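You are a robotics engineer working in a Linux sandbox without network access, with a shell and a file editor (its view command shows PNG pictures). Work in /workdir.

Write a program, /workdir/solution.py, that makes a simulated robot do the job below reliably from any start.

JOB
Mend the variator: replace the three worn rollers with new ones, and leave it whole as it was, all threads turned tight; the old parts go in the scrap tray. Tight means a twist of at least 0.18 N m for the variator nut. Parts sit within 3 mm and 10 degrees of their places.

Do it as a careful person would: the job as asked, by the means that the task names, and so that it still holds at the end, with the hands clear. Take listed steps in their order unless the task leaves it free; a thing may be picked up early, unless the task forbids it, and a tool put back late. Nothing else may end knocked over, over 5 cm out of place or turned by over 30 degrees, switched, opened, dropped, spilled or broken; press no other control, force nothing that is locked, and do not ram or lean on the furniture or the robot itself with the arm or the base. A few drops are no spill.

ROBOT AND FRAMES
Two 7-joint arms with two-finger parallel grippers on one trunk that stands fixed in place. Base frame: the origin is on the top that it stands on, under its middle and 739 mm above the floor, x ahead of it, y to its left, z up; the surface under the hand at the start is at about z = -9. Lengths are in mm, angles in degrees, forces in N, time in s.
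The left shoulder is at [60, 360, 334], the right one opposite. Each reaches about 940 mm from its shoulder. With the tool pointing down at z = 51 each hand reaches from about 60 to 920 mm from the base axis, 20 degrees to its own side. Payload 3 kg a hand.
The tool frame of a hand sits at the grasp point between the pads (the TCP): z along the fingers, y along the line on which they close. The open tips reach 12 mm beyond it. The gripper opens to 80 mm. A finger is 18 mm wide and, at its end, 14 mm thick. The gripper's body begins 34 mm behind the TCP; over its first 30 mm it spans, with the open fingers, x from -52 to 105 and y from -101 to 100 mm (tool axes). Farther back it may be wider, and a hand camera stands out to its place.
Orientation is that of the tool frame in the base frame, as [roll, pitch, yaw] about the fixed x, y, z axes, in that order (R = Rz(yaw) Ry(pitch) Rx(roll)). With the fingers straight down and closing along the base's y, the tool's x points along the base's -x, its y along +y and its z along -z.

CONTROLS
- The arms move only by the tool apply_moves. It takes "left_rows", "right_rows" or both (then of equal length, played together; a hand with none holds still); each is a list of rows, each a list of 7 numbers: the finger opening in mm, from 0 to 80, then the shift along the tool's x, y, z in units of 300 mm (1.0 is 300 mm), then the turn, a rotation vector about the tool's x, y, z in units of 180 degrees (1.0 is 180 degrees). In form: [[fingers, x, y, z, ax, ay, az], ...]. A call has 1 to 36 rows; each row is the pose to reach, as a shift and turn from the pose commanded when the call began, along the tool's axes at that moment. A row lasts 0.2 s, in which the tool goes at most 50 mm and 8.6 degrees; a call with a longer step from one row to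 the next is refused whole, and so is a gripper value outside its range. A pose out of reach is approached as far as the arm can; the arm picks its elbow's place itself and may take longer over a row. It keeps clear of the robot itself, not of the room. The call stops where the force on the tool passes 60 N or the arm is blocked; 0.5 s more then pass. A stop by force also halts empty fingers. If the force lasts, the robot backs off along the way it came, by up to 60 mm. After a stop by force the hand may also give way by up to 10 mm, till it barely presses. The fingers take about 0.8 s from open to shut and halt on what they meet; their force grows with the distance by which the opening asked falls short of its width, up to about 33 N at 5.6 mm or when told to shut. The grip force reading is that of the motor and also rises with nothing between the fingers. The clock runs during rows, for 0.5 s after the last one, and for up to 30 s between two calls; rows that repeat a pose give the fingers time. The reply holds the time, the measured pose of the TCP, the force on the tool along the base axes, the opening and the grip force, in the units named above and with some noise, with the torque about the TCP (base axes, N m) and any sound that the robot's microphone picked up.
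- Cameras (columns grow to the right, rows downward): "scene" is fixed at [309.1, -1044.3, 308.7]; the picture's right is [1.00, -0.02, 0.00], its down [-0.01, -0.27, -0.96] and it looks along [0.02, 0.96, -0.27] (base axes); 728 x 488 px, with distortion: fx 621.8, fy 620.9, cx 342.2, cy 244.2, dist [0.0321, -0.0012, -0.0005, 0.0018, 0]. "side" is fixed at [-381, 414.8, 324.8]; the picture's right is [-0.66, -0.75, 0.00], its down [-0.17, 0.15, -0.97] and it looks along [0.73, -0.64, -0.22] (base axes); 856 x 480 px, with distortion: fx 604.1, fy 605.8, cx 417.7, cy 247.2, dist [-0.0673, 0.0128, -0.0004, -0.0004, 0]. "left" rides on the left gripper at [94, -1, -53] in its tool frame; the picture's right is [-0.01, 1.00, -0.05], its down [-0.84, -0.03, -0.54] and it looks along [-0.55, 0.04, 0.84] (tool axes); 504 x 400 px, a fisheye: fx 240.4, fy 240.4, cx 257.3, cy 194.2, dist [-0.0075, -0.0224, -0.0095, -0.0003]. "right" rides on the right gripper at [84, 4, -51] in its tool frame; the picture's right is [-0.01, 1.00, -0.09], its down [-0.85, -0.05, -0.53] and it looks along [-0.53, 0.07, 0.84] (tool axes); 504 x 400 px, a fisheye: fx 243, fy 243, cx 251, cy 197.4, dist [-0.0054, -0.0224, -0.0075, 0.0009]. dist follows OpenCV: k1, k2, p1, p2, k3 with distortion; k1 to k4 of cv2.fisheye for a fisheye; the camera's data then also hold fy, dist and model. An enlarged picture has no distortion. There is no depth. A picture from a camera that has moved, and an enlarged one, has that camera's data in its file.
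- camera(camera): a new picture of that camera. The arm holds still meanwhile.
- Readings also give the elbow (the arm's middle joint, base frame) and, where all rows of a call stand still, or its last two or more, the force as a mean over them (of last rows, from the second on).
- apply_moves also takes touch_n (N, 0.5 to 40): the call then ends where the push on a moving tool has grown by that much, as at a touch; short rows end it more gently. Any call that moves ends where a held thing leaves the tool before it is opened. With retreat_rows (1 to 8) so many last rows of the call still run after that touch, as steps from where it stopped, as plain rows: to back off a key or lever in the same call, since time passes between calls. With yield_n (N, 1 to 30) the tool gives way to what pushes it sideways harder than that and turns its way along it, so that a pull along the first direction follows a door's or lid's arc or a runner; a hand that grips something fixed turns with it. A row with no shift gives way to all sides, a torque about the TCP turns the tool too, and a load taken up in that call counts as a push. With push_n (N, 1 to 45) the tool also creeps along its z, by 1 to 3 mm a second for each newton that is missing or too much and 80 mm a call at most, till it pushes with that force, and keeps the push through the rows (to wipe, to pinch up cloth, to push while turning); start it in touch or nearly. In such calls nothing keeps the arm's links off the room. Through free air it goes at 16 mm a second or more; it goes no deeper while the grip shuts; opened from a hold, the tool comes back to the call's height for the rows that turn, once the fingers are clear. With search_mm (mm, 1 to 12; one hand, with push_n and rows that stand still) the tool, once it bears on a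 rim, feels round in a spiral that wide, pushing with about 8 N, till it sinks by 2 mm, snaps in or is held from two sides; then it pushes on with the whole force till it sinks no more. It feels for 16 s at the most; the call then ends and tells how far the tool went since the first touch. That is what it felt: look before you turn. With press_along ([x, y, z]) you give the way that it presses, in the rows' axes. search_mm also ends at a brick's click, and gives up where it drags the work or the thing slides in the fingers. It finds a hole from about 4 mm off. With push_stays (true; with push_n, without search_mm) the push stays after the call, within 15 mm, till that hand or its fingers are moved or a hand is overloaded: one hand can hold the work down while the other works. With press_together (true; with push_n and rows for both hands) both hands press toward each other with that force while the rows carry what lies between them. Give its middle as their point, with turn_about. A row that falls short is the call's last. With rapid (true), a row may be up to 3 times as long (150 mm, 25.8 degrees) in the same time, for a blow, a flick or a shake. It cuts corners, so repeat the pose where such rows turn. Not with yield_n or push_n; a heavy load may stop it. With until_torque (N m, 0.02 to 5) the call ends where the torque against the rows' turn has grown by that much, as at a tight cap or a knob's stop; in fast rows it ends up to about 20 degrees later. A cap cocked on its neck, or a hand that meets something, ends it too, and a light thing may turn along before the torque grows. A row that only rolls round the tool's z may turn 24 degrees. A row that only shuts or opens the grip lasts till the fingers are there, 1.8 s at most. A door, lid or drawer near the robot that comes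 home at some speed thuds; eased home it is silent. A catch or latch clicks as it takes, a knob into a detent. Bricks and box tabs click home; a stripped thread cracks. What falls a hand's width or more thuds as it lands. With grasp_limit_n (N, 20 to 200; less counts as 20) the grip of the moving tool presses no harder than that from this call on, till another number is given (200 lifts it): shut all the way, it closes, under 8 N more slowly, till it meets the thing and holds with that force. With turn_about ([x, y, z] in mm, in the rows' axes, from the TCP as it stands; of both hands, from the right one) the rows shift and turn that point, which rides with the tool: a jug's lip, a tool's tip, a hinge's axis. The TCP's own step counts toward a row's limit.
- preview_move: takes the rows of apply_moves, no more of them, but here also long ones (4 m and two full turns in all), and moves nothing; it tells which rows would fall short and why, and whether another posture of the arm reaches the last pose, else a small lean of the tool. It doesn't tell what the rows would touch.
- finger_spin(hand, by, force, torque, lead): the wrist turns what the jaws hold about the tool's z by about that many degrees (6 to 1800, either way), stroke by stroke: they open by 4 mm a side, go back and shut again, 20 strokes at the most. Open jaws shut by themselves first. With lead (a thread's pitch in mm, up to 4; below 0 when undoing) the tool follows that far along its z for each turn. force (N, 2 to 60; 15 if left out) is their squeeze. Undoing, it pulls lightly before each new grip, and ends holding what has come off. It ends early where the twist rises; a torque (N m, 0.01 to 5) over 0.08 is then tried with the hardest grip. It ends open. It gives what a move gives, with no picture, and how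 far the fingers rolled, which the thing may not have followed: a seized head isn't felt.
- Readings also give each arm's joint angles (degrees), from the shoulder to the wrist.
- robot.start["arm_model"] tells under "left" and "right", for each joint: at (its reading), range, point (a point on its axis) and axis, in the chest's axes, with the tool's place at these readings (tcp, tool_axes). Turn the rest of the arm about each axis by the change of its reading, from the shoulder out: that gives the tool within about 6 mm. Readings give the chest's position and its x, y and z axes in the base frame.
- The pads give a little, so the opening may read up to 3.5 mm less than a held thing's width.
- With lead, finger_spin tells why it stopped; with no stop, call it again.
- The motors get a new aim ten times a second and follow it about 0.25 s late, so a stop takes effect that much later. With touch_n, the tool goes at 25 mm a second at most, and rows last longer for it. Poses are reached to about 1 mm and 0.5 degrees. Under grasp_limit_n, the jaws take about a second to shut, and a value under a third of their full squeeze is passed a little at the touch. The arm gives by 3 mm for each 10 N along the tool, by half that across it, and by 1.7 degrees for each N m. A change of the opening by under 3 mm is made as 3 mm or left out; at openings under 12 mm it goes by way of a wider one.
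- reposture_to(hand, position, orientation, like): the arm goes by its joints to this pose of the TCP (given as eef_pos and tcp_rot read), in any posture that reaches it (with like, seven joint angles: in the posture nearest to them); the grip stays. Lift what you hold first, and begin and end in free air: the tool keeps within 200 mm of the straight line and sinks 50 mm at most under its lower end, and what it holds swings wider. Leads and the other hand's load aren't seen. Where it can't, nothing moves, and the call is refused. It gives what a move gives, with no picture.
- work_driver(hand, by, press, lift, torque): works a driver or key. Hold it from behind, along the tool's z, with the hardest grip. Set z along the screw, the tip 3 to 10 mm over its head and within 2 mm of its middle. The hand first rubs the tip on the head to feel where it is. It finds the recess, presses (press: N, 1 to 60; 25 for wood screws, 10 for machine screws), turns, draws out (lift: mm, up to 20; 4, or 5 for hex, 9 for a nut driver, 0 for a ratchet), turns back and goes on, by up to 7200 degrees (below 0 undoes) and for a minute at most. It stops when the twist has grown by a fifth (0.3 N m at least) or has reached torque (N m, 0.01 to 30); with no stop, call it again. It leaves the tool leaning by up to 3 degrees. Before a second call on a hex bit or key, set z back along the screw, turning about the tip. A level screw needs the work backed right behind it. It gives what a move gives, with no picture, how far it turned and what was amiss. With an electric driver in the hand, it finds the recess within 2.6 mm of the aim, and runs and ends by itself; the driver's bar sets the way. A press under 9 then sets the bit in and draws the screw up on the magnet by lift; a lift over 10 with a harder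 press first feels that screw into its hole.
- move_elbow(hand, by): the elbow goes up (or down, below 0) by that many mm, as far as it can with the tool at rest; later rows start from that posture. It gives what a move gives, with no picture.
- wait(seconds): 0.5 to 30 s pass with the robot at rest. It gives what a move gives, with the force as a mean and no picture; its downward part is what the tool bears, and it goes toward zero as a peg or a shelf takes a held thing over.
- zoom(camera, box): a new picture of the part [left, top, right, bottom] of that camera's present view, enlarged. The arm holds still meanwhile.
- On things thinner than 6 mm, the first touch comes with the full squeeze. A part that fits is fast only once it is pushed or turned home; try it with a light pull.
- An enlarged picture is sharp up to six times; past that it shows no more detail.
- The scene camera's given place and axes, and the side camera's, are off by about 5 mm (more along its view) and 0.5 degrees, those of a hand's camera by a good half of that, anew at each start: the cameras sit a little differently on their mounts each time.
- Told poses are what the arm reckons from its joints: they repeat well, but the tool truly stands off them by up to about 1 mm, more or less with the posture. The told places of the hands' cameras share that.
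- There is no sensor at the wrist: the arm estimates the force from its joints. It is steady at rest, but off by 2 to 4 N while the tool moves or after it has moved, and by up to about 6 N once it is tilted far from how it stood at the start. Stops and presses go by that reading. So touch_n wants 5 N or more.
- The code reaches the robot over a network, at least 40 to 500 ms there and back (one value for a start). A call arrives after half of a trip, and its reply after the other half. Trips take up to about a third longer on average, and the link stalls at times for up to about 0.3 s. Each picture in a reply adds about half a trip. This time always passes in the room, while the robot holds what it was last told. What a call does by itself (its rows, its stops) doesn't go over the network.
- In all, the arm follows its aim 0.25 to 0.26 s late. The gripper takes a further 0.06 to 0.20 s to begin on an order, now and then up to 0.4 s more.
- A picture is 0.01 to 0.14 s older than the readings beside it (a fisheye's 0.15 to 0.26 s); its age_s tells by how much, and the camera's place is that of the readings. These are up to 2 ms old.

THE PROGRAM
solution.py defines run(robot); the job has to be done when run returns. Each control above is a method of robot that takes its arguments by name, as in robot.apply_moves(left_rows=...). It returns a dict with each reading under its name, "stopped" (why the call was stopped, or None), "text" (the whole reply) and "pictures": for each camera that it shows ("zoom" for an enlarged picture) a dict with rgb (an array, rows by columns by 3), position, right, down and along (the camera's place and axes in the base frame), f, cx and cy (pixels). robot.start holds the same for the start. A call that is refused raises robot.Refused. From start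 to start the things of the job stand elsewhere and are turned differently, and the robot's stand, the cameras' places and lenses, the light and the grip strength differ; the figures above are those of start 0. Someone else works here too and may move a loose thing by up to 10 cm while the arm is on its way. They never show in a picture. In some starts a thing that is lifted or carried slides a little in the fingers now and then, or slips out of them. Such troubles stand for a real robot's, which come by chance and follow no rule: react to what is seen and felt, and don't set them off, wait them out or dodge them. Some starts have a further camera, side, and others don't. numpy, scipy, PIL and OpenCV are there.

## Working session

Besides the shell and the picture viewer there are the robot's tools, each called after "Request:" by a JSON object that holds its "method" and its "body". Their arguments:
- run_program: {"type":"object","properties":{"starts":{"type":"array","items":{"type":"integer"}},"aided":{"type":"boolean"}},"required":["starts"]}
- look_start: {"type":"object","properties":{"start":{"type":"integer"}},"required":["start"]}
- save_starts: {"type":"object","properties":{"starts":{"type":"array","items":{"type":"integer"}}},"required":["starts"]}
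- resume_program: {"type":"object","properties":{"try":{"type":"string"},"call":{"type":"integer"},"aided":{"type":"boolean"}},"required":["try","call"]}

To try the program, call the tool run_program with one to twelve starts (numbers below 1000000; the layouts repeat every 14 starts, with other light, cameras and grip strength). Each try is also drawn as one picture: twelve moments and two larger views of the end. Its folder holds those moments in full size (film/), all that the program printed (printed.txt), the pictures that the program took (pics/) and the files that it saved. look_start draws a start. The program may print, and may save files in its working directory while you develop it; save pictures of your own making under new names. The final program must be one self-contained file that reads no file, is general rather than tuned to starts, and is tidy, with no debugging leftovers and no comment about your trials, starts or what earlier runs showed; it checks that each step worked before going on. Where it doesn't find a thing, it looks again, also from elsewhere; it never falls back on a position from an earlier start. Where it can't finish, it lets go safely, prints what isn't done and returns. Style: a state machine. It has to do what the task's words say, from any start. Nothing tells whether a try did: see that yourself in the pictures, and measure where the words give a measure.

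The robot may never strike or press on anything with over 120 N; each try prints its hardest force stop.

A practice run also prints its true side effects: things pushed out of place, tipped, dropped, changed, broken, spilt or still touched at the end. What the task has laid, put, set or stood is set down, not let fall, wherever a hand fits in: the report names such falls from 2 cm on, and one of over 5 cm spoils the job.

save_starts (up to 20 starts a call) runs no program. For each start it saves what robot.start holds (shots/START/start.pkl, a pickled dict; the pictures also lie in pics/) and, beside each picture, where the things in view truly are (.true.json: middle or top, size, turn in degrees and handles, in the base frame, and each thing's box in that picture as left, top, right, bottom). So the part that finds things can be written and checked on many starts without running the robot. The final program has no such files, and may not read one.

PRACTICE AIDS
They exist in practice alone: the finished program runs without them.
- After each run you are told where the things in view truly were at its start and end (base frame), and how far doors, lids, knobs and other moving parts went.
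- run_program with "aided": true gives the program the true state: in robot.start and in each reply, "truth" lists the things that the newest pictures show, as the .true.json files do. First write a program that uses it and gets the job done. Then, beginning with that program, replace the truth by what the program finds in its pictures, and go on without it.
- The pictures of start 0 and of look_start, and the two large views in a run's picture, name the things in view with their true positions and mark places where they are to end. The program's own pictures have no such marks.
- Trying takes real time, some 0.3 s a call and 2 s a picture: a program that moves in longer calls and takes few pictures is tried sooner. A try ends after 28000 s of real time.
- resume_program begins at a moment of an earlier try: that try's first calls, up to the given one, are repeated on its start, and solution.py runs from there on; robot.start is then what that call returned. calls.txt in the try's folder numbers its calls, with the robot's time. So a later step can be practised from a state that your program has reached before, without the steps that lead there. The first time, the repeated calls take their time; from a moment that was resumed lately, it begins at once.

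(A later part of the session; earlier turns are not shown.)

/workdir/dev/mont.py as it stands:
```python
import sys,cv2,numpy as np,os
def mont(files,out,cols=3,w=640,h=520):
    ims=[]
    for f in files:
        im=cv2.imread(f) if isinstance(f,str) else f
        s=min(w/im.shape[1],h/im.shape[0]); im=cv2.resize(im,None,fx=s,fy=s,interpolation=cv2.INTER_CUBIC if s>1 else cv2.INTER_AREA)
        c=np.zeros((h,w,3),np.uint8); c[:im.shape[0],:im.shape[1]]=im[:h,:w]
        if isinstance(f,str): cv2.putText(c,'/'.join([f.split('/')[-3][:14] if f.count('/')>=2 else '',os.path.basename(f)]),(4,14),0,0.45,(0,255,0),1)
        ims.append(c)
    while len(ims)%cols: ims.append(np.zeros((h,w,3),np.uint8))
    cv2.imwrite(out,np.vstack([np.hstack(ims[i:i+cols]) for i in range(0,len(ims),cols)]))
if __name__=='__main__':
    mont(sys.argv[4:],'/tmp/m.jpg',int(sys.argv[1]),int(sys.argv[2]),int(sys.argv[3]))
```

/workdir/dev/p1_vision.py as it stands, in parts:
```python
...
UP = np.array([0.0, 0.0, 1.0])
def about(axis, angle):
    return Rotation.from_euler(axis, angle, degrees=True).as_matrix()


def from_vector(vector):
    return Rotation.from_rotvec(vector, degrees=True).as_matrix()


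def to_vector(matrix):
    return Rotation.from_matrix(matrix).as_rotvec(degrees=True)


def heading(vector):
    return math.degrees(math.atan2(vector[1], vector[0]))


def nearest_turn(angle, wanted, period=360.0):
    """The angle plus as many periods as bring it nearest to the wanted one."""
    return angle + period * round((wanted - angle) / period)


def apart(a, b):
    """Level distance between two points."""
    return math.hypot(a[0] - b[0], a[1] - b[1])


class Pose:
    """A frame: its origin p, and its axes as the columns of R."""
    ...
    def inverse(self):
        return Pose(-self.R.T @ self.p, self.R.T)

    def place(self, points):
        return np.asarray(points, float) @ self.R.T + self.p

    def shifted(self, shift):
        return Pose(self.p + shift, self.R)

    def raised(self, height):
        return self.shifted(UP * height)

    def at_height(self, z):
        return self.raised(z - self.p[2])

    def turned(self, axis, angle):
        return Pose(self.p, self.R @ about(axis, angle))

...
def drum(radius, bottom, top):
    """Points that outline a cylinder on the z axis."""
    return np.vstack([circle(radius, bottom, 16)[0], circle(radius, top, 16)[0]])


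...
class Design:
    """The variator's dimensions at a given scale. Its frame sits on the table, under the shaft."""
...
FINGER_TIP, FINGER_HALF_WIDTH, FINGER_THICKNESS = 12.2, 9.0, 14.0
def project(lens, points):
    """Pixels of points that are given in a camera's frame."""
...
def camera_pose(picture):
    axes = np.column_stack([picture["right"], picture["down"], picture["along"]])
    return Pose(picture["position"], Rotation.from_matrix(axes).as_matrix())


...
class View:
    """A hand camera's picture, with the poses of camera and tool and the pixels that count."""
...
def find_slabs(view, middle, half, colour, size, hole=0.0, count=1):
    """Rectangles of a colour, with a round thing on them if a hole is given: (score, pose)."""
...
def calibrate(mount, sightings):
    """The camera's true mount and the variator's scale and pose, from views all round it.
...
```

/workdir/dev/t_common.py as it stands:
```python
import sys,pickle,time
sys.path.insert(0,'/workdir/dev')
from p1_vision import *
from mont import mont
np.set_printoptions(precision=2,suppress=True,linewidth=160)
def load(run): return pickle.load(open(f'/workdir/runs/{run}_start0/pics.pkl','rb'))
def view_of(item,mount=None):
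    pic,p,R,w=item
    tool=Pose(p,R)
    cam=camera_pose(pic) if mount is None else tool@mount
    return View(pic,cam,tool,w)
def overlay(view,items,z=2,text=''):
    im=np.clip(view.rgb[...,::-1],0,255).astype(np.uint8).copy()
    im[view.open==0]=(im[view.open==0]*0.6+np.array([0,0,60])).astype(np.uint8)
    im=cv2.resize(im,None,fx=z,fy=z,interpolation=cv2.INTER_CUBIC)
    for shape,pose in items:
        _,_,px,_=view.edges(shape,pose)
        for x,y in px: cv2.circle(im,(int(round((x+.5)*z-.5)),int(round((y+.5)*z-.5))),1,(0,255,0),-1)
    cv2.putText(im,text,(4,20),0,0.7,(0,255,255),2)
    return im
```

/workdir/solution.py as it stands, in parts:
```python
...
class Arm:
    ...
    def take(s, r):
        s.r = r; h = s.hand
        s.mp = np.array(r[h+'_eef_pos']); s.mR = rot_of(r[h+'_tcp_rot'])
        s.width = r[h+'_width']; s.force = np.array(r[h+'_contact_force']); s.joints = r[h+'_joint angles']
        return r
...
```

```bash
cd /workdir && sed -n 38,75p runs/003_start0/solution.py | cut -c1-200; grep -n "box\|\[[0-9]*,[0-9]*,[0-9]*,[0-9]*\]" runs/004_start0/solution.py runs/002_start0/solution.py | cut -c1-200; python3 - <<'EOF'
import pickle
for r in ('003','004'):
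    P=pickle.load(open(f'/workdir/runs/{r}_start0/pics.pkl','rb'))
    print(r,[(i,p[0]['f'],p[0]['cx'],p[0]['cy'],p[0]['rgb'].shape[:2]) for i,p in enumerate(P)])
P=pickle.load(open(f'/workdir/runs/002_start0/pics.pkl','rb'))
print([(i,p['f'],p['cx'],p['cy'],p['rgb'].shape[:2]) for i,p in enumerate(P)])
EOF
cat runs/005_start0/printed.txt | cut -c1-330 | head -40
```

```text
def short(r):
    return ' | '.join(l for l in r['text'].split('\n') if not l.startswith(('right_','chest','left_elbow','left_joint','time_s')))
def run(robot):
    L, Rr = Arm(robot,'left'), Arm(robot,'right')
    T = {t['name']:t for t in robot.start['truth']}
    pics=[]
    def zoom(c,b):
        r=robot.zoom(camera=c,box=b); pics.append((r['pictures']['zoom'],L.mp,L.mR,L.width)); return r
    def tr(r,*names):
        for t in r['truth']:
            if any(n in t['name'] for n in names): print('   TRUTH',t['name'],t.get('centre'),t.get('yaw'),t.get('tilt'),t.get('foot_top_z'))
    nut=T['variator nut']; x,y,_=nut['centre']
    L.move([400,40,330]); 
    yaw=nut['yaw']-60+90-60
    for dy in (90,0,-90,-180):
        L.move([x,y,115],down(yaw+dy),hold=2); L.show('view'); zoom('left',[140,60,380,300]); zoom('left',[210,180,300,270])
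    L.move([x,y,115],down(yaw),grip=30); 
    zoom('scene',[200,130,350,290])
    zb=nut['foot_top_z'][0]
    L.move([x,y,zb+13.5],step=10,hold=2); L.show('down')
    zoom('left',[200,230,310,340]); zoom('scene',[225,190,325,270])
    L.move(grip=0,hold=3); L.show('grip')
    zoom('left',[200,230,310,340])
    for i in range(4):
        r=L.take(robot.finger_spin(hand='left',by=-1080,force=40,lead=-1.5)); L.sync(); print(short(r)); L.show()
        tr(zoom('scene',[225,190,325,270]),'nut','pulley','washer')
        if L.width<20: break
    pickle.dump(pics,open('pics.pkl','wb'))
runs/004_start0/solution.py:44:        r=robot.zoom(camera=c,box=b); pics.append((r['pictures']['zoom'],L.mp,L.mR,L.width)); return r
runs/004_start0/solution.py:55:        tr(zoom('left',[200,230,310,340] if name!='plate' else [120,120,390,380]),name)
runs/004_start0/solution.py:59:        tr(zoom('left',[195,160,315,280] if name!='plate' else [140,80,380,320]),name,'pulley')
runs/004_start0/solution.py:63:        zoom('left',[140,60,380,300]); zoom('left',[205,175,305,275])
runs/004_start0/solution.py:68:        zoom('left',[200,230,310,340])
runs/004_start0/solution.py:75:        L.move([x,y,112],down(-107+dy),hold=2); r=zoom('left',[160,80,350,270])
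runs/004_start0/solution.py:77:    zoom('scene',[225,215,325,290]); zoom('side',[375,275,475,345])
runs/004_start0/solution.py:80:        L.move(np.array([x,y,40])-along*170-Rv@np.array([94,-1,-53]),Rv,hold=2); r=zoom('left',[167,104,347,284])
runs/002_start0/solution.py:45:        r=robot.zoom(camera=c,box=b); pics.append(r['pictures']); return r
runs/002_start0/solution.py:46:    r=zoom('side',[151,150,381,336]); print(r['text']); print({k:v for k,v in r['pictures']['zoom'].items() if k!='rgb'}, r['pictures']['zoom']['rgb'].shape)
runs/002_start0/solution.py:47:    zoom('side',[170,170,290,250])
runs/002_start0/solution.py:48:    zoom('scene',[215,215,335,305])
runs/002_start0/solution.py:50:    L.move([300,140,150], down(0,30)); L.show(); cam('left'); zoom('left',[110,60,400,340])
runs/002_start0/solution.py:54:    r=zoom('right',[150,110,350,310]); print({k:v for k,v in r['pictures']['zoom'].items() if k!='rgb'}, r['pictures']['zoom']['rgb'].shape)
runs/002_start0/solution.py:55:    zoom('right',[200,180,290,270])
runs/002_start0/solution.py:57:    zoom('right',[150,100,350,300])
003 [(0, 398.4, 244.6, 288.4, (504, 504)), (1, 1284.4, 265.0, 77.5, (504, 504)), (2, 398.4, 244.6, 288.4, (504, 504)), (3, 1284.4, 265.0, 77.5, (504, 504)), (4, 398.4, 244.6, 288.4, (504, 504)), (5, 1284.4, 265.0, 77.5, (504, 504)), (6, 398.4, 244.6, 288.4, (504, 504)), (7, 1284.4, 265.0, 77.5, (504, 504)), (8, 1885.4, 567.5, 346.1, (485, 728)), (9, 888.1, 262.5, -133.4, (504, 504)), (10, 3764.8, 770.9, 328.5, (485, 728)), (11, 888.1, 262.5, -133.4, (504, 504)), (12, 3764.8, 770.9, 328.5, (485, 728)), (13, 3764.8, 770.9, 328.5, (485, 728)), (14, 3764.8, 770.9, 328.5, (485, 728))]
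004 [(0, 888.1, 262.5, -133.4, (504, 504)), (1, 942.1, 262.0, 140.6, (504, 504)), (2, 398.4, 244.6, 288.4, (504, 504)), (3, 1146.1, 263.9, 94.6, (504, 504)), (4, 888.1, 262.5, -133.4, (504, 504)), (5, 888.1, 262.5, -133.4, (504, 504)), (6, 942.1, 262.0, 140.6, (504, 504)), (7, 398.4, 244.6, 288.4, (504, 504)), (8, 1146.1, 263.9, 94.6, (504, 504)), (9, 888.1, 262.5, -133.4, (504, 504)), (10, 888.1, 262.5, -133.4, (504, 504)), (11, 942.1, 262.0, 140.6, (504, 504)), (12, 398.4, 244.6, 288.4, (504, 504)), (13, 1146.1, 263.9, 94.6, (504, 504)), (14, 888.1, 262.5, -133.4, (504, 504)), (15, 278.9, 258.5, 127.7, (504, 504)), (16, 406.3, 244.8, 236.7, (504, 504)), (17, 549.6, 258.7, 308.3, (504, 504)), (18, 549.6, 258.7, 308.3, (504, 504)), (19, 549.6, 258.7, 308.3, (504, 504)), (20, 4017.4, 798.2, 188.8, (485, 728)), (21, 4131.2, 377.8, -189.5, (479, 856)), (22, 606.1, 252.8, 252.5, (504, 504)), (23, 606.1, 252.8, 252.5, (504, 504))]
arrive t 281.0 [ 251.5 -119.8  110.1] [-179.9, 0.0, 13.2] cmd [ 251.1 -120.3  110. ] F [ 0.7  1.  -4.5] M [-0.12, 0.16, 0.02] w 26.4 27.3 J [99.5, 19.5, -29.6, 133.6, 18.9, 30.7, -112.0] None
wait t 282.2 [ 251.4 -119.9  110.1] [-179.9, 0.0, 13.2] cmd [ 251.1 -120.3  110. ] F [ 0.7  1.  -4.3] M [-0.11, 0.16, 0.02] w 26.4 27.3 J [99.5, 19.6, -29.6, 133.6, 19.0, 30.7, -111.9] None
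wait t 283.4 [ 251.5 -119.9  110.1] [-179.9, 0.0, 13.2] cmd [ 251.1 -120.3  110. ] F [ 0.6  0.9 -4.3] M [-0.11, 0.16, 0.02] w 26.4 27.3 J [99.5, 19.6, -29.6, 133.6, 19.0, 30.7, -111.9] None
wait t 284.6 [ 251.4 -119.9  110.1] [-179.9, 0.0, 13.2] cmd [ 251.1 -120.3  110. ] F [ 0.6  0.9 -4.4] M [-0.1, 0.15, 0.01] w 26.4 27.9 J [99.5, 19.6, -29.6, 133.6, 19.0, 30.7, -111.9] None
wait t 285.7 [ 251.4 -119.9  110.1] [-179.9, 0.0, 13.2] cmd [ 251.1 -120.3  110. ] F [ 0.6  1.  -4.3] M [-0.11, 0.15, 0.01] w 26.4 27.7 J [99.5, 19.6, -29.6, 133.6, 19.0, 30.7, -111.9] None
above t 288.4 [ 253.7 -125.7   97.7] [179.3, 0.7, 12.8] cmd [ 253.8 -125.6   97.7] F [-0.1  1.6  3.4] M [0.03, 0.17, -0.06] w 26.0 32.7 J [97.9, 22.0, -27.8, 132.4, 22.6, 29.3, -115.2] None
u0 29 w 18 t 290.0 [ 253.7 -126.    97.7] [179.3, 0.6, 12.8] cmd [ 253.7 -126.    97.7] F [1.3 1.2 0.3] M [-0.01, 0.24, -0.08] w 26.0 32.9 J [97.8, 22.0, -27.7, 132.3, 22.4, 29.2, -115.0] stopped in row 5 (left hand): the force on the tool changed by as much as was asked; the commanded pose now lies on the row's line, as far alo
Traceback (most recent call last):
  File "solution.py", line 54, in run
    tr(zoom('left',[190,190,320,320]),'roller','pulley')
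       ~~~~^^^^^^^^^^^^^^^^^^^^^^^^^^
  File "solution.py", line 43, in zoom
    r=L.take(robot.zoom(camera=c,box=b)); pics.append((r['pictures']['zoom'],L.mp,L.mR,L.width)); return r
  File "solution.py", line 17, in take
    s.mp = np.array(r[h+'_eef_pos']); s.mR = rot_of(r[h+'_tcp_rot'])
                    ~^^^^^^^^^^^^^^
KeyError: 'left_eef_pos'Traceback (most recent call last):
  File "<stdin>", line 6, in <module>
KeyError: 'f'
```

```bash
cd /workdir && cat > dev/kin.py <<'EOF'
import sys; sys.path.insert(0,'/workdir/dev')
from t_common import *
s=pickle.load(open('/workdir/shots/0/start.pkl','rb'))
def down(yaw,lean=0): return about('z',yaw)@np.diag([-1.,1,-1])@about('y',lean)
def fk(q,side='left'):
    m=s['arm_model'][side]; T=Pose(s['chest position'])
    for i,(a,p,ax,qq) in enumerate(zip(m['at'],m['point'],m['axis'],q)):
        if i==3: elbow=T.place(p)
        R=from_vector(np.array(ax)/np.linalg.norm(ax)*(qq-a)); T=T@Pose(np.array(p)-R@p,R)
    return T@Pose(m['tcp'],Rotation.from_matrix(np.array(m['tool_axes']).T).as_matrix()),elbow
def ik(pose,j3,q0,side='left'):
    def f(v):
        T,_=fk(np.insert(v,2,j3),side); return np.r_[T.p-pose.p,3*to_vector(T.R@pose.R.T)]
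    r=least_squares(f,np.delete(q0,2)); q=np.insert(r.x,2,j3)
    return q,r.cost
EOF
cat > /tmp/k1.py <<'EOF'
import sys; sys.path.insert(0,'/workdir/dev')
from kin import *
for n,(x,y,yaw) in {2:(303,-273,-140),3:(310,-182,-120),6:(221,-147,-124),10:(354,-174,-92),12:(280,-88,-117),13:(368,-235,-79)}.items():
    a=yaw+180
    for lean,z in ((28,58),(28,130)):
      pose=Pose((x+29*math.cos(math.radians(a)),y+29*math.sin(math.radians(a)),z),down(a,lean))
      print(n,lean,z)
      for j3 in (-60,-30,0,30,60):
        q,c=ik(pose,j3,np.array([68-j3,20,j3,130,0,60,125.]))
        print('    ',q.round(),round(c,2),fk(q)[1].round())
EOF
python3 /tmp/k1.py | awk 'NR<=12 || (NR>24 && NR<=48)'; grep -h "fall short\|in reach" runs/00*/printed.txt | cut -c1-400 | sort | uniq | head -20
```

```text
2 28 58
     [108.  65. -60.  97.  92.  74.  54.] 0.0 [ 33.  48. 428.]
     [ 88.  48. -30.  98.  68.  54.  58.] 0.0 [113.  80. 494.]
     [ 63.  43.   0. 100.  45.  40.  67.] 0.0 [186. 116. 511.]
     [ 35.  47.  30. 102.  12.  32.  86.] 0.0 [266. 164. 496.]
     [  9.  71.  60. 100. -45.  40. 120.] 0.0 [356. 240. 400.]
2 28 130
     [108.  55. -60.  99.  82.  73.  58.] 0.0 [ 39.  70. 482.]
     [ 87.  39. -30. 100.  60.  55.  63.] 0.0 [113. 108. 535.]
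     [ 62.  34.   0. 102.  41.  45.  72.] 0.0 [176. 142. 548.]
     [ 35.  38.  30. 104.  16.  38.  87.] 0.0 [242. 181. 538.]
     [  9.  58.  60. 103. -30.  41. 115.] 0.0 [334. 242. 466.]
6 28 58
     [128.  45. -60. 133.  99.  55.  52.] 0.0 [-38. 116. 528.]
     [ 99.  28. -30. 133.  87.  34.  51.] 0.0 [ 67. 146. 580.]
     [ 70.  24.   0. 133.  77.  23.  53.] 0.0 [130. 168. 589.]
     [ 40.  27.  30. 135.  62.  12.  61.] 0.0 [193. 195. 582.]
     [ -9.  62.  60. 133. -77.  23. 163.] 0.0 [366. 337. 445.]
6 28 130
     [127.  25. -60. 136.  81.  44.  60.] 0.0 [ 14. 180. 602.]
     [ 98.  15. -30. 137.  70.  32.  64.] 0.0 [ 79. 205. 621.]
     [ 69.  13.   0. 138.  63.  26.  68.] 0.0 [114. 220. 624.]
     [ 39.  14.  30. 139.  54.  20.  73.] 0.0 [149. 235. 622.]
     [  5.  25.  60. 143.  18.  11.  99.] 0.0 [224. 273. 603.]
10 28 58
     [118.  55. -60. 123. 107.  50.  76.] 0.0 [-11.  78. 482.]
     [ 92.  36. -30. 122.  94.  27.  71.] 0.0 [ 95. 117. 549.]
     [ 64.  31.   0. 122.  83.  13.  71.] 0.0 [165. 150. 561.]
     [ 20.  40.  30. 129. -36.  -4. 165.] 0.39 [287. 233. 532.]
     [ 13.  59.  60. 107. 107. -29.  18.] 0.0 [329. 227. 463.]
10 28 130
     [118.  38. -60. 126.  91.  41.  81.] 0.0 [ 16. 125. 556.]
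     [ 91.  24. -30. 127.  78.  24.  83.] 0.0 [ 97. 165. 593.]
     [ 63.  21.   0. 128.  66.  15.  89.] 0.0 [147. 192. 600.]
     [ 32.  23.  30. 132.  42.   6. 105.] 0.0 [199. 224. 596.]
     [ -9.  48.  60. 128. -70.  17. 189.] 0.0 [329. 332. 517.]
left [113, 121, 20] {'stopped': None, 'text': 'every row is in reach', 'every row is in reach': '', 'pictures': {}}
left [197, 239, 20] {'stopped': None, 'text': 'every row is in reach', 'every row is in reach': '', 'pictures': {}}
left [380, -460, 20] {'stopped': None, 'text': 'every row is in reach', 'every row is in reach': '', 'pictures': {}}
left [380, -460, 20] {'stopped': None, 'text': 'left hand would fall short: row 1 (row 1: the arm is stretched; short by 81.0 mm and 2.0 degrees; no clear posture reaches the last pose from here)', 'left hand would fall short': 'row 1 (row 1: the arm is stretched; short by 81.0 mm and 2.0 degrees; no clear posture reaches the last pose from here)', 'pictures': {}}
right [113, 121, 20] {'stopped': None, 'text': 'right hand would fall short: row 1 (row 1: the arm would meet the other arm; short by 433.0 mm and 108.0 degrees; another posture of the arm reaches the last pose)', 'right hand would fall short': 'row 1 (row 1: the arm would meet the other arm; short by 433.0 mm and 108.0 degrees; another posture of the arm reaches the last pose)', 'pictures': {}}
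right [217, -245, 60] {'stopped': None, 'text': "right hand would fall short: row 1 (row 1: the arm would meet the robot's body; short by 151.0 mm and 36.0 degrees; no clear posture reaches the last pose from here; it does with the tool turned by [11.0, 11.0, 0.0] degrees about the base axes)", 'right hand would fall short': "row 1 (row 1: the arm would meet the robot's body; short by 151.0 mm and
right [217, -245, 60] {'stopped': None, 'text': 'right hand would fall short: row 1 (row 1: joint 4, 7 at its end (1 is at the shoulder); short by 148.0 mm and 46.0 degrees; no clear posture reaches the last pose from here; it does with the tool turned by [8.0, 13.0, 0.0] degrees about the base axes)', 'right hand would fall short': 'row 1 (row 1: joint 4, 7 at its end (1 is at the shoulder); shor
right [251, 305, 20] {'stopped': None, 'text': 'right hand would fall short: row 1 (row 1: the arm would meet the other arm; short by 489.0 mm and 76.0 degrees; no clear posture reaches the last pose from here)', 'right hand would fall short': 'row 1 (row 1: the arm would meet the other arm; short by 489.0 mm and 76.0 degrees; no clear posture reaches the last pose from here)', 'pictures': {}}
```

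```bash
cd /workdir && df -h /workdir | tail -1 && cat > dev/p2_arm.py <<'EOF'


# ------------------------------------------------------------------------------- the arms

class Setback(Exception):
    """A step did not work; the job takes stock and tries again."""


def pointing(place, yaw, lean=0.0):
    """A tool pose with the fingers down. The camera faces the yaw, and a lean lifts it."""
    return Pose(place, about("z", yaw) @ np.diag([-1.0, 1.0, -1.0]) @ about("y", lean))


def facing(tool):
    return heading(tool.R[:, 1]) - 90


def leaning(tool):
    return math.degrees(math.asin(tool.R[2, 0]))


def gap(a, b):
    """The distance and the angle between two poses."""
    return np.linalg.norm(a.p - b.p), np.linalg.norm(to_vector(a.R.T @ b.R))


def between(start, end, step, turn=8.0):
    """Poses that lead straight from one to another, at most a step and a turn apart."""
    distance, angle = gap(start, end)
    count = max(1, math.ceil(distance / step), math.ceil(angle / turn))
    swing = to_vector(start.R.T @ end.R)
    return [Pose(start.p + share * (end.p - start.p), start.R @ from_vector(share * swing))
            for share in np.arange(1, count + 1) / count]


class Arm:
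    """One arm with its gripper and its camera."""

    STRIDE = 30.0       # length of a row in free air
    TOUCH = 7.0         # the rise in force that counts as a touch
    TRUNK_CLEAR = 240   # the hand swings round no nearer to the trunk than this x

    def __init__(self, robot, side):
        self.robot, self.side = robot, side
        self.read(robot.start)
        self.opening = 80.0
        self.lens = robot.start["pictures"][side]
        self.mount = self.pose.inverse() @ camera_pose(self.lens)
        model = robot.start["arm_model"][side]
        self.shoulder = np.add(robot.start["chest position"], model["point"][0])
        self.sense = 1 if side == "left" else -1
        self.twists = sorted(self.sense * end for end in model["range"][6])

    def read(self, reply):
        def reading(name):
            return reply[f"{self.side}_{name}"]

        self.pose = Pose(reading("eef_pos"), about("xyz", reading("tcp_rot")))
        self.width, self.joints = reading("width"), reading("joint angles")
        self.push, self.torque = reading("contact_force")[2], reading("moment")[2]

    def rows(self, poses):
        steps = [self.pose.inverse() @ pose for pose in poses]
        return [[self.opening, *(step.p / 300), *(to_vector(step.R) / 180)] for step in steps]

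    def send(self, rows, **limits):
        """Plays rows; tells whether they ran to their end."""
        reply = self.robot.apply_moves(**{f"{self.side}_rows": np.array(rows).tolist()}, **limits)
        self.read(reply)
        return not reply["stopped"]

    def reaches(self, poses):
        try:
            reply = self.robot.preview_move(
                **{f"{self.side}_rows": np.array(self.rows(poses)).tolist()})
        except self.robot.Refused:
            return False
        return "fall short" not in reply["text"]

    def follow(self, corners, step=STRIDE):
        """Goes through free air by way of these poses."""
        poses = [pose for start, end in zip([self.pose] + corners, corners)
                 for pose in between(start, end, step)] + corners[-1:]
        for first in range(0, len(poses), 20):
            leg = poses[first:first + 20]
            if not self.send(self.rows(leg)) or max(gap(self.pose, leg[-1])) > 4:
                raise Setback(f"the {self.side} arm was held up")

    def move(self, goal, step=15.0):
        self.follow([goal], step)

    def creep(self, goal, step=1.5):
        """Goes slowly toward a pose; tells whether it got there without a touch."""
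        while True:
            poses = between(self.pose, goal, step)
            if not self.send(self.rows(poses[:36]), touch_n=self.TOUCH):
                return False
            if len(poses) <= 36:
                return True

    def jaws(self, opening):
        self.opening = float(opening)
        self.send(self.rows([self.pose] * 2))

    def roll(self, angle, advance=0.0, step=20.0, **limits):
        """Turns about the tool's z while it advances along it; tells whether nothing stopped it."""
        count = math.ceil(abs(angle) / step)
        return self.send([[self.opening, 0, 0, share * advance / 300, 0, 0, share * angle / 180]
                          for share in np.arange(1, count + 1) / count], **limits)

    def easy_yaw(self, place):
        """The yaw at which the wrist is in the middle of its range over a place."""
        return heading(place - self.shoulder) + np.mean(self.twists)

    def routes(self, goal, height):
        """Ways to a pose: up to a height, across with the tool upright, and down."""
        play = np.ptp(self.twists) / 2 - 20

        def corners(pose, yaw):
            over = pose.at_height(max(pose.p[2], height))
            place = np.r_[max(over.p[0], self.TRUNK_CLEAR), over.p[1:]]
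            easy = self.easy_yaw(place)
            return over, np.r_[place, np.clip(yaw, easy - play, easy + play)]

        twist = self.joints[6] + self.joints[4] * math.cos(math.radians(self.joints[5]))
        yaw = nearest_turn(facing(self.pose),
                           heading(self.pose.p - self.shoulder) + self.sense * twist)
        up, start = corners(self.pose, yaw)
        easy = self.easy_yaw(goal.p)
        yaws = {round(nearest_turn(facing(goal), easy + slack), 3) for slack in (-45, 45)}
        for yaw in sorted(yaws, key=lambda yaw: abs(yaw - easy)):
            over, end = corners(goal, yaw)
            across = np.linspace(start, end, 2 + int(abs(end[3] - start[3]) / 60))
            yield [up, *(pointing(c[:3], c[3]) for c in across), over, goal]

    def travel(self, options, height):
        """Goes to the first pose of the first option whose poses are all in reach."""
        for option in options:
            for route in self.routes(option[0], height):
                if self.reaches(route + option[1:]):
                    self.follow(route)
                    return option
        self.move(self.pose.at_height(max(self.pose.p[2], height + 60)))
        for option in options:
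            over = option[0].at_height(max(option[0].p[2], height + 60))
            try:
                self.read(self.robot.reposture_to(
                    hand=self.side, position=over.p.tolist(),
                    orientation=Rotation.from_matrix(over.R).as_euler("xyz", True).tolist()))
            except self.robot.Refused:
                continue
            if self.reaches(option):
                self.follow(option[:1])
                return option
        raise Setback(f"the {self.side} arm does not reach {options[0][0].p.round()}")

    def look(self, points=None):
        """A view from the hand's camera, enlarged to the given points."""
        camera = self.pose @ self.mount
        if points is None:
            picture = self.robot.camera(camera=self.side)["pictures"][self.side]
        else:
            pixels = project(self.lens, camera.inverse().place(points))
            size = np.array(np.shape(self.lens["rgb"])[1::-1]) - 1
            low, high = np.clip(pixels.min(0), 0, size), np.clip(pixels.max(0), 0, size)
            side = np.clip((high - low).max(), 60, size.min())
            corner = np.clip((low + high - side) / 2, 0, size - side)
            box = [int(v) for v in (*corner, *(corner + side))]
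            picture = self.robot.zoom(camera=self.side, box=box)["pictures"]["zoom"]
        return View(picture, camera, self.pose, self.width)

    def overhead(self, eye, yaw=0.0, lean=33.0):
        """The tool pose that puts the camera at a place, looking down."""
        tool = pointing(eye, yaw, lean)
        return tool.shifted(-tool.R @ self.mount.p)
EOF
cat > dev/debug.py <<'EOF'


# ============================================================ DEBUG WRAPPER (not in final build)
import pickle as _pickle, time as _time, traceback as _tb
np.set_printoptions(precision=1, suppress=True, linewidth=200)
_LOG = {"views": [], "matches": []}
_TRUTH = []


class _Spy:
    def __init__(self, robot):
        self._r, self.start, self.Refused, self.n = robot, robot.start, robot.Refused, 0

    def __getattr__(self, name):
        def call(**kw):
            global _TRUTH
            self.n += 1
            side = kw.get("hand") or kw.get("camera") or ("left" if "left_rows" in kw else "right")
            extra = {k: v for k, v in kw.items() if not k.endswith("_rows") and k not in ("hand", "camera")}
            try:
                r = getattr(self._r, name)(**kw)
            except self.Refused as e:
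                print(f"  #{self.n} {name} REFUSED {e}")
                raise
            if r.get("truth") and r.get("pictures"):
                _TRUTH = r["truth"]
            if name == "preview_move":
                if "fall short" in r["text"]:
                    print(f"  #{self.n} preview: {r['text'][:230]}")
            elif "time_s" in r and side + "_eef_pos" in r:
                p = Pose(r[side + "_eef_pos"], about("xyz", r[side + "_tcp_rot"]))
                sound = [l for l in r["text"].split("\n") if "sound" in l.lower() or "heard" in l.lower()]
                print(f"  #{self.n} {side[0]} {name[:5]}{len(kw.get(side + '_rows', []))} t{r['time_s']} {p.p} y{nearest_turn(facing(p), 0):.1f} l{leaning(p):.1f}"
                      f" w{r[side + '_width']} F{np.array(r[side + '_contact_force'])} Mz{r[side + '_moment'][2]}"
                      f" J{np.array(r[side + '_joint angles']).round().astype(int).tolist()} {extra or ''} {(r['stopped'] or '')[:75]} {sound or ''}")
            return r
        return call


_look, _match, _run = Arm.look, match, run


def _spy_look(self, points=None):
    v = _look(self, points)
    v.index = len(_LOG["views"])
    v.call = self.robot.n
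    v.truth = _TRUTH
    _LOG["views"].append(dict(picture={k: x for k, x in v.picture.items() if k != "rgb"}, call=v.call,
                              camera=(v.camera.p, v.camera.R), tool=(v.tool.p, v.tool.R), width=self.width, truth=_TRUTH))
    return v


def match(view, shape, guesses, radius, spread, *a, **k):
    t = _time.process_time()
    score, pose = _match(view, shape, guesses, radius, spread, *a, **k)
    who = "<".join(f.name for f in _tb.extract_stack()[-2:-4:-1])
    print(f"  #{view.call} v{view.index} m{len(_LOG['matches'])} {who} score {score:.2f} at {pose.p} off {pose.p - guesses[0].p}"
          f" yaw {pose.yaw:.1f} tilt {pose.tilt:.1f} ({_time.process_time() - t:.1f}s)")
    _LOG["matches"].append(dict(view=view.index, shape=dict(shape.__dict__), guesses=[(g.p, g.R) for g in guesses], radius=radius,
                                spread=spread, a=a, k=k, score=score, pose=(pose.p, pose.R), who=who, open=np.packbits(view.open)))
    return score, pose


Arm.look = _spy_look


def run(robot):
    try:
        _run(_Spy(robot))
    finally:
        _pickle.dump(_LOG, open("percept.pkl", "wb"))
EOF
cat > dev/build.sh <<'EOF'
#!/bin/bash
# build.sh [debug [job file]]
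cd /workdir
cat dev/p1_vision.py dev/p2_arm.py ${2:-dev/p3_job.py} > solution.py
[ "$1" = debug ] && cat dev/debug.py >> solution.py
python3 -c "import ast;ast.parse(open('solution.py').read())" && wc -l solution.py
EOF
chmod +x dev/build.sh
cat > dev/x_survey.py <<'EOF'


def run(robot):
    L, R = Arm(robot, "left"), Arm(robot, "right")
    R.travel([[pointing((300, -640, 450), 0)]], 380)
    L.travel([[L.overhead(np.array([320, -90, 470.]))]], 380)
    view = L.look()
    T = view.truth
    print([(t['name'], t.get('centre'), t.get('yaw'), t.get('size')) for t in T if t['name'] in ('variator pulley', 'scrap tray', 'blue roller board') and 'centre' in t])
    table = -5.0
    D = Design(1.0)
    for tag, z, col, size, hole in (("base", 10, blueness, (145, 145), 62), ("board", 8, blueness, (213, 222), 0), ("tray", 25, redness, (152, 120), 0)):
        found = find_slabs(view, (280, -100, table + z), 520, col, size, hole, 3)
        print(tag, [(round(float(s), 2), p.p, round(p.yaw)) for s, p in found])
        if tag == "base": base = found[0][1].at_height(table)
        if tag == "board": board = found[0][1]
    v = L.look(base.place(drum(100, 0, 60)))
    sc, pose = match(v, D.variator[4], [base.turned("z", q + d).raised(z) for q in (0, 90, 180, 270) for d in (-4, 0, 4) for z in (-14, 0, 14)], 14, (3, 3, 10, 1, 1, 3), cell=0.8)
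    base = Pose(base.p, about("z", pose.yaw))
    L.travel([[L.overhead(board.p + (-15, 0, 330))]], 140)
    v = L.look(Pose(board.p).place(drum(160, 0, 0)))
    rollers = [t for t in v.truth if t['name'] == 'cream roller' and t['centre'][2] < 25]
    easy = L.easy_yaw(base.p)
    S = []
    for turn, height in ((110, 225), (110, 135), (0, 135), (0, 225), (-110, 225), (-110, 135)):
        goal = pointing(base.p + UP * height, easy + turn)
        try:
            if S and abs(nearest_turn(facing(L.pose) - facing(goal), 0)) < 2: L.move(goal, 30)
            else: L.travel([[goal]], 130)
        except Setback as e:
            print("SETBACK", e); continue
        v = L.look(base.place(drum(80, 10, 60)))
        sc, pose = match(v, D.variator[4], [base.raised(z) for z in range(-12, 13, 4)], 16, (3, 3, 5, 1, 1, 2), cell=0.6)
        S.append((v, pose))
    mount, scale, V = calibrate(L.mount, S)
    print("CAL", (mount.p - L.mount.p), to_vector(mount.R @ L.mount.R.T).round(2).tolist(), round(scale, 4), V.p, V.yaw)
    L.mount = mount; D = Design(scale)
    g = D.parts["gear"]
    top = V.p[2] + g.seat + g.height + FINGER_TIP
    L.jaws(32 * scale)
    L.move(pointing(V.p, facing(L.pose)).at_height(top + 22))
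    L.creep(L.pose.at_height(top + 5), 3)
    L.creep(L.pose.at_height(top - 9), 0.6)
    print("TOUCH", L.pose.p[2] - top, "table", L.pose.p[2] - top + V.p[2])
    L.move(L.pose.raised(50))
    L.jaws(18)
    tray = [t for t in T if t['name'] == 'scrap tray' and 'centre' in t][0]
    tp = np.array(tray['centre'])
    for a, r in zip((60, 180, 300), rollers):
        seat = V @ D.seat(a)
        az = heading(tp - L.shoulder)
        for tag, options in (("SEAT", [[pointing(seat.p + UP * z, V.yaw + a, 28) for z in (80, 15)]]),
                             ("TRAY", [[pointing(tp + UP * z, az + 180, l) for z in (80, 20)] for l in (0, 20, 35, 50)]),
                             ("ROLLER", [[pointing(np.array(r['centre']) + UP * z, nearest_turn(r['yaw'], 0, 180), l) for z in (70, 15)] for l in (28, 0)])):
            try:
                o = L.travel(options, 135)
                print(tag, a, "ok lean", round(leaning(o[0])), L.joints)
                if tag == "ROLLER": L.look(Pose(r['centre']).place(drum(40, -10, 10)))
                if tag == "TRAY" and a == 60: L.look()
            except Setback as e:
                print(tag, "SETBACK", e)
EOF
dev/build.sh debug dev/x_survey.py
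```

```text
/dev/vda        252G  1.6G   80G   2% /
789 solution.py
```

Request:
{"method": "run_program", "body": {"starts": [2,11], "aided": true}}

```text
start 2: the program crashed; ended at 52 s after 30 calls; force stops 0; side effects: none; picture: runs/010_start2/film.png
truly, at the start (base frame, mm): variator pulley middle [303.0, -273.0, 37.0], turned -140.0 degrees; cream roller middle [280.0, -293.0, 36.0], turned -140.0 degrees; cream roller middle [247.0, 66.0, 10.0], turned -173.0 degrees; cream roller middle [249.0, 37.0, 10.0], turned -163.0 degrees; cream roller middle [242.0, 112.0, 10.0], turned -173.0 degrees; ramp plate middle [303.0, -273.0, 50.0], turned -140.0 degrees; starter gear middle [303.0, -273.0, 62.0], turned -140.0 degrees; thick washer middle [303.0, -273.0, 69.0], turned -140.0 degrees; variator nut middle [303.0, -273.0, 75.0], turned -140.0 degrees; worn roller middle [309.0, -304.0, 36.0], turned -80.0 degrees; scrap tray top [380.0, -498.0, -4.0], turned -93.0 degrees; variator leaflet middle [586.0, -221.0, 134.0], turned -86.0 degrees; black rag middle [564.0, 69.0, 10.0], its own corners [[620.0, 109.0, 5.0], [574.0, 100.0, -7.0], [599.0, 75.0, 17.0], [611.0, 60.0, -7.0]], 23% lying open; scrap tray middle [380.0, -498.0, 9.0], turned -93.0 degrees; red towel middle [595.0, -585.0, 13.0], its own corners [[608.0, -586.0, -6.0], [491.0, -529.0, -4.0], [561.0, -654.0, -3.0], [665.0, -597.0, -7.0]], 20% lying open; blue roller board middle [329.0, 47.0, 2.0], turned -83.0 degrees
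truly, at the end (base frame, mm): variator pulley middle [303.0, -273.0, 37.0], turned -140.0 degrees; cream roller middle [280.0, -293.0, 36.0], turned -140.0 degrees; cream roller middle [247.0, 66.0, 10.0], turned -173.0 degrees; cream roller middle [249.0, 37.0, 10.0], turned -163.0 degrees; cream roller middle [242.0, 112.0, 10.0], turned -173.0 degrees; ramp plate middle [303.0, -273.0, 50.0], turned -140.0 degrees; starter gear middle [303.0, -273.0, 62.0], turned -140.0 degrees; thick washer middle [303.0, -273.0, 69.0], turned -140.0 degrees; variator nut middle [303.0, -273.0, 75.0], turned -140.0 degrees; worn roller middle [309.0, -304.0, 36.0], turned -80.0 degrees; scrap tray top [380.0, -498.0, -4.0], turned -93.0 degrees; scrap tray middle [380.0, -498.0, 9.0], turned -93.0 degrees; variator leaflet middle [586.0, -221.0, 134.0], turned -86.0 degrees; blue roller board middle [329.0, 47.0, 2.0], turned -83.0 degrees; red towel middle [595.0, -585.0, 13.0], its own corners [[608.0, -586.0, -6.0], [491.0, -529.0, -4.0], [561.0, -654.0, -3.0], [665.0, -597.0, -7.0]], 20% lying open; black rag middle [564.0, 69.0, 10.0], its own corners [[620.0, 109.0, 5.0], [574.0, 100.0, -7.0], [599.0, 75.0, 17.0], [611.0, 60.0, -7.0]], 23% lying open
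40.1 tilt 0.0 (0.2s)
  #16 l apply19 t30.6 [ 304.8 -272.7  130.5] y-113.6 l-0.3 w80.0 F[ 1.9 -1.9 -0.6] Mz-0.02 J[44, 41, 30, 96, -24, 50, -30]   
  #17 v5 m3 run<run score 0.81 at [ 301.3 -283.6  -20.9] off [ -3.7 -11.1  -3.9] yaw -140.1 tilt 0.3 (0.2s)
  #18 l apply4 t32.7 [ 304.7 -272.9  220.2] y-114.1 l0.3 w80.0 F[ 1.5 -1.9 -0.3] Mz0.03 J[42, 33, 33, 94, -20, 59, -33]   
  #19 v6 m4 run<run score 0.84 at [ 302.  -283.3  -24.9] off [ -3.  -10.8  -7.9] yaw -140.0 tilt 0.4 (0.2s)
  #21 l apply19 t38.1 [ 305.7 -271.8  219.3] y136.1 l0.3 w80.0 F[ 1.1 -1.3  0.3] Mz-0.03 J[28, 40, 50, 94, -34, 63, -136]   
  #22 v7 m5 run<run score 0.87 at [ 296.  -270.2  -24.9] off [-9.   2.3 -7.9] yaw -140.0 tilt 0.4 (0.2s)
  #23 l apply4 t40.2 [ 304.1 -272.4  129.7] y136.1 l-0.2 w80.0 F[-0.3 -2.1  3. ] Mz-0.11 J[32, 48, 45, 95, -39, 55, -133]   
  #24 v8 m6 run<run score 0.83 at [ 295.5 -269.8  -20.7] off [-9.5  2.7 -3.7] yaw -140.0 tilt 0.4 (0.2s)
CAL [ 4.6 -1.2 -0.5] [0.18, -0.05, 0.02] 0.955 [ 303.6 -274.2  -10.9] -140.08136927329292
  #25 l apply2 t42.6 [ 304.3 -272.4  130. ] y136.1 l-0.2 w30.4 F[-0.3 -2.1  3.1] Mz-0.12 J[32, 48, 45, 95, -39, 55, -133]   
  #26 l apply4 t44.2 [ 303.2 -274.1   96.2] y136.1 l-0.2 w30.4 F[ 4.6 -1.9  0.6] Mz0.07 J[33, 51, 43, 94, -41, 53, -132]   
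  #27 l apply6 t46.1 [ 303.3 -274.4   79.1] y136.1 l-0.2 w30.4 F[ 0.7 -1.7  3. ] Mz0.05 J[34, 52, 42, 93, -42, 51, -131] {'touch_n': 7.0}  
  #28 l apply25 t48.2 [ 303.8 -274.1   79.1] y136.1 l-0.2 w30.5 F[ 1.7 -0.7  1.3] Mz0.08 J[34, 52, 42, 93, -42, 52, -132] {'touch_n': 7.0} stopped in row 7 (left hand): the force on the tool changed by as much as w 
TOUCH 5.452240128059557 table -5.488793321861465
  #29 l apply5 t50.0 [ 303.5 -274.2  129.2] y136.1 l-0.2 w30.4 F[ 2.1 -2.9 -0.7] Mz0.09 J[32, 48, 45, 94, -39, 55, -133]   
  #30 l apply2 t51.5 [ 303.4 -274.2  129. ] y136.1 l-0.2 w18.4 F[ 2.  -2.8 -0.7] Mz0.08 J[32, 48, 45, 94, -39, 55, -133]   
Traceback (most recent call last):
  File "solution.py", line 787, in run
    _run(_Spy(robot))
    ~~~~^^^^^^^^^^^^^
  File "solution.py", line 704, in run
    tray = [t for t in T if t['name'] == 'scrap tray' and 'centre' in t][0]
           ~~~~~~~~~~~~~~~~~~~~~~~~~~~~~~~~~~~~~~~~~~~~~~~~~~~~~~~~~~~~~^^^
IndexError: list index out of range

start 11: the program crashed; ended at 68 s after 34 calls; force stops 0; side effects: none; picture: runs/010_start11/film.png
truly, at the start (base frame, mm): variator pulley middle [160.0, -135.0, 40.0], turned -87.0 degrees; cream roller middle [212.0, 229.0, 13.0], turned -175.0 degrees; cream roller middle [216.0, 182.0, 13.0], turned -175.0 degrees; cream roller middle [201.0, 138.0, 13.0], turned -170.0 degrees; ramp plate middle [160.0, -135.0, 53.0], turned -87.0 degrees; starter gear middle [160.0, -135.0, 65.0], turned -87.0 degrees; thick washer middle [160.0, -135.0, 72.0], turned -87.0 degrees; variator nut middle [160.0, -135.0, 81.0], turned 43.0 degrees; scrap tray top [355.0, -344.0, -1.0], turned -91.0 degrees; variator leaflet middle [589.0, -73.0, 132.0], turned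 -88.0 degrees; scrap tray middle [355.0, -344.0, 12.0], turned -91.0 degrees; black rag middle [543.0, 209.0, 12.0], its own corners [[595.0, 254.0, 7.0], [550.0, 240.0, -5.0], [577.0, 218.0, 19.0], [591.0, 204.0, -5.0]], 23% lying open; red towel middle [639.0, -439.0, 15.0], its own corners [[652.0, -439.0, -4.0], [530.0, -393.0, -2.0], [611.0, -510.0, -1.0], [710.0, -444.0, -4.0]], 20% lying open
truly, at the end (base frame, mm): variator pulley middle [160.0, -135.0, 40.0], turned -87.0 degrees; cream roller middle [212.0, 229.0, 13.0], turned -175.0 degrees; cream roller middle [216.0, 182.0, 13.0], turned -175.0 degrees; cream roller middle [201.0, 138.0, 13.0], turned -170.0 degrees; ramp plate middle [160.0, -135.0, 53.0], turned -87.0 degrees; starter gear middle [160.0, -135.0, 65.0], turned -87.0 degrees; thick washer middle [160.0, -135.0, 72.0], turned -87.0 degrees; variator nut middle [160.0, -135.0, 81.0], turned 43.0 degrees; scrap tray top [355.0, -344.0, -1.0], turned -91.0 degrees; scrap tray middle [355.0, -344.0, 12.0], turned -91.0 degrees; blue roller board middle [298.0, 162.0, 4.0], turned -85.0 degrees; variator leaflet middle [589.0, -73.0, 132.0], turned -88.0 degrees
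J[35, 17, 42, 136, -21, 33, -30]   
  #20 v5 m3 run<run score 0.77 at [ 161.3 -136.2   -4.9] off [ 6.3 -1.2 12.1] yaw -86.9 tilt 0.3 (0.2s)
  #21 l apply4 t41.6 [ 154.6 -134.8  220. ] y-124.0 l-0.1 w80.0 F[-0.3  0.6 -0.4] Mz-0.05 J[28, 2, 51, 135, -2, 44, -43]   
  #22 v6 m4 run<run score 0.83 at [ 160.8 -136.6   -8.6] off [ 5.8 -1.6  8.4] yaw -86.9 tilt 0.4 (0.2s)
  #24 l apply20 t47.8 [ 183.  -134.7  220.4] y125.9 l0.2 w80.0 F[ 0.8 -0.4 -1.4] Mz0.03 J[16, 5, 60, 134, -7, 44, -153]   
  #25 l apply3 t49.3 [ 155.4 -134.9  219.9] y126.0 l0.2 w80.0 F[ 1.2  0.  -0.1] Mz-0.01 J[18, 3, 62, 135, -4, 44, -152]   
  #26 v7 m5 run<run score 0.84 at [ 158.9 -135.1   -8.7] off [ 3.9 -0.1  8.3] yaw -86.9 tilt 0.3 (0.2s)
  #27 l apply4 t51.8 [ 154.8 -134.6  130.1] y125.7 l-0.2 w80.0 F[ 1.1  0.7 -0.4] Mz-0.02 J[27, 20, 50, 136, -27, 34, -136]   
  #28 v8 m6 run<run score 0.83 at [ 158.8 -135.3   -4.7] off [ 3.8 -0.3 12.3] yaw -86.9 tilt 0.4 (0.2s)
CAL [-4.  -1.5 -0. ] [-0.06, 0.29, 0.01] 0.9584 [ 160.2 -135.     2.7] -86.88365474002629
  #29 l apply2 t54.5 [ 154.9 -134.5  130.2] y125.7 l-0.2 w30.8 F[ 1.3  0.7 -0.4] Mz-0.02 J[27, 20, 50, 136, -27, 34, -136]   
  #30 l apply3 t56.0 [ 159.9 -135.3  109.2] y125.7 l-0.2 w30.8 F[0.1 0.7 0.9] Mz0.17 J[30, 23, 46, 135, -31, 33, -134]   
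  #31 l apply6 t58.1 [ 160.  -135.5   93.5] y125.7 l-0.2 w30.8 F[ 0.5  0.6 -0.8] Mz0.25 J[32, 26, 43, 134, -34, 32, -132] {'touch_n': 7.0}  
  #32 l apply25 t63.9 [ 160.1 -136.    81.5] y125.7 l-0.2 w30.8 F[1.5 0.6 1.5] Mz0.17 J[33, 27, 42, 134, -37, 31, -130] {'touch_n': 7.0} stopped in row 24 (left hand): the force on the tool changed by as much as  
TOUCH -6.058832910517225 table -3.3454554621948205
  #33 l apply5 t65.8 [ 159.8 -135.2  131.2] y125.7 l-0.2 w30.8 F[0.8 0.7 1.3] Mz-0.06 J[26, 20, 50, 135, -27, 35, -136]   
  #34 l apply2 t67.3 [ 159.8 -135.3  131.1] y125.7 l-0.2 w17.8 F[0.9 0.7 1.5] Mz-0.06 J[26, 20, 50, 135, -27, 35, -136]   
Traceback (most recent call last):
  File "solution.py", line 787, in run
    _run(_Spy(robot))
    ~~~~^^^^^^^^^^^^^
  File "solution.py", line 704, in run
    tray = [t for t in T if t['name'] == 'scrap tray' and 'centre' in t][0]
           ~~~~~~~~~~~~~~~~~~~~~~~~~~~~~~~~~~~~~~~~~~~~~~~~~~~~~~~~~~~~~^^^
IndexError: list index out of range
```

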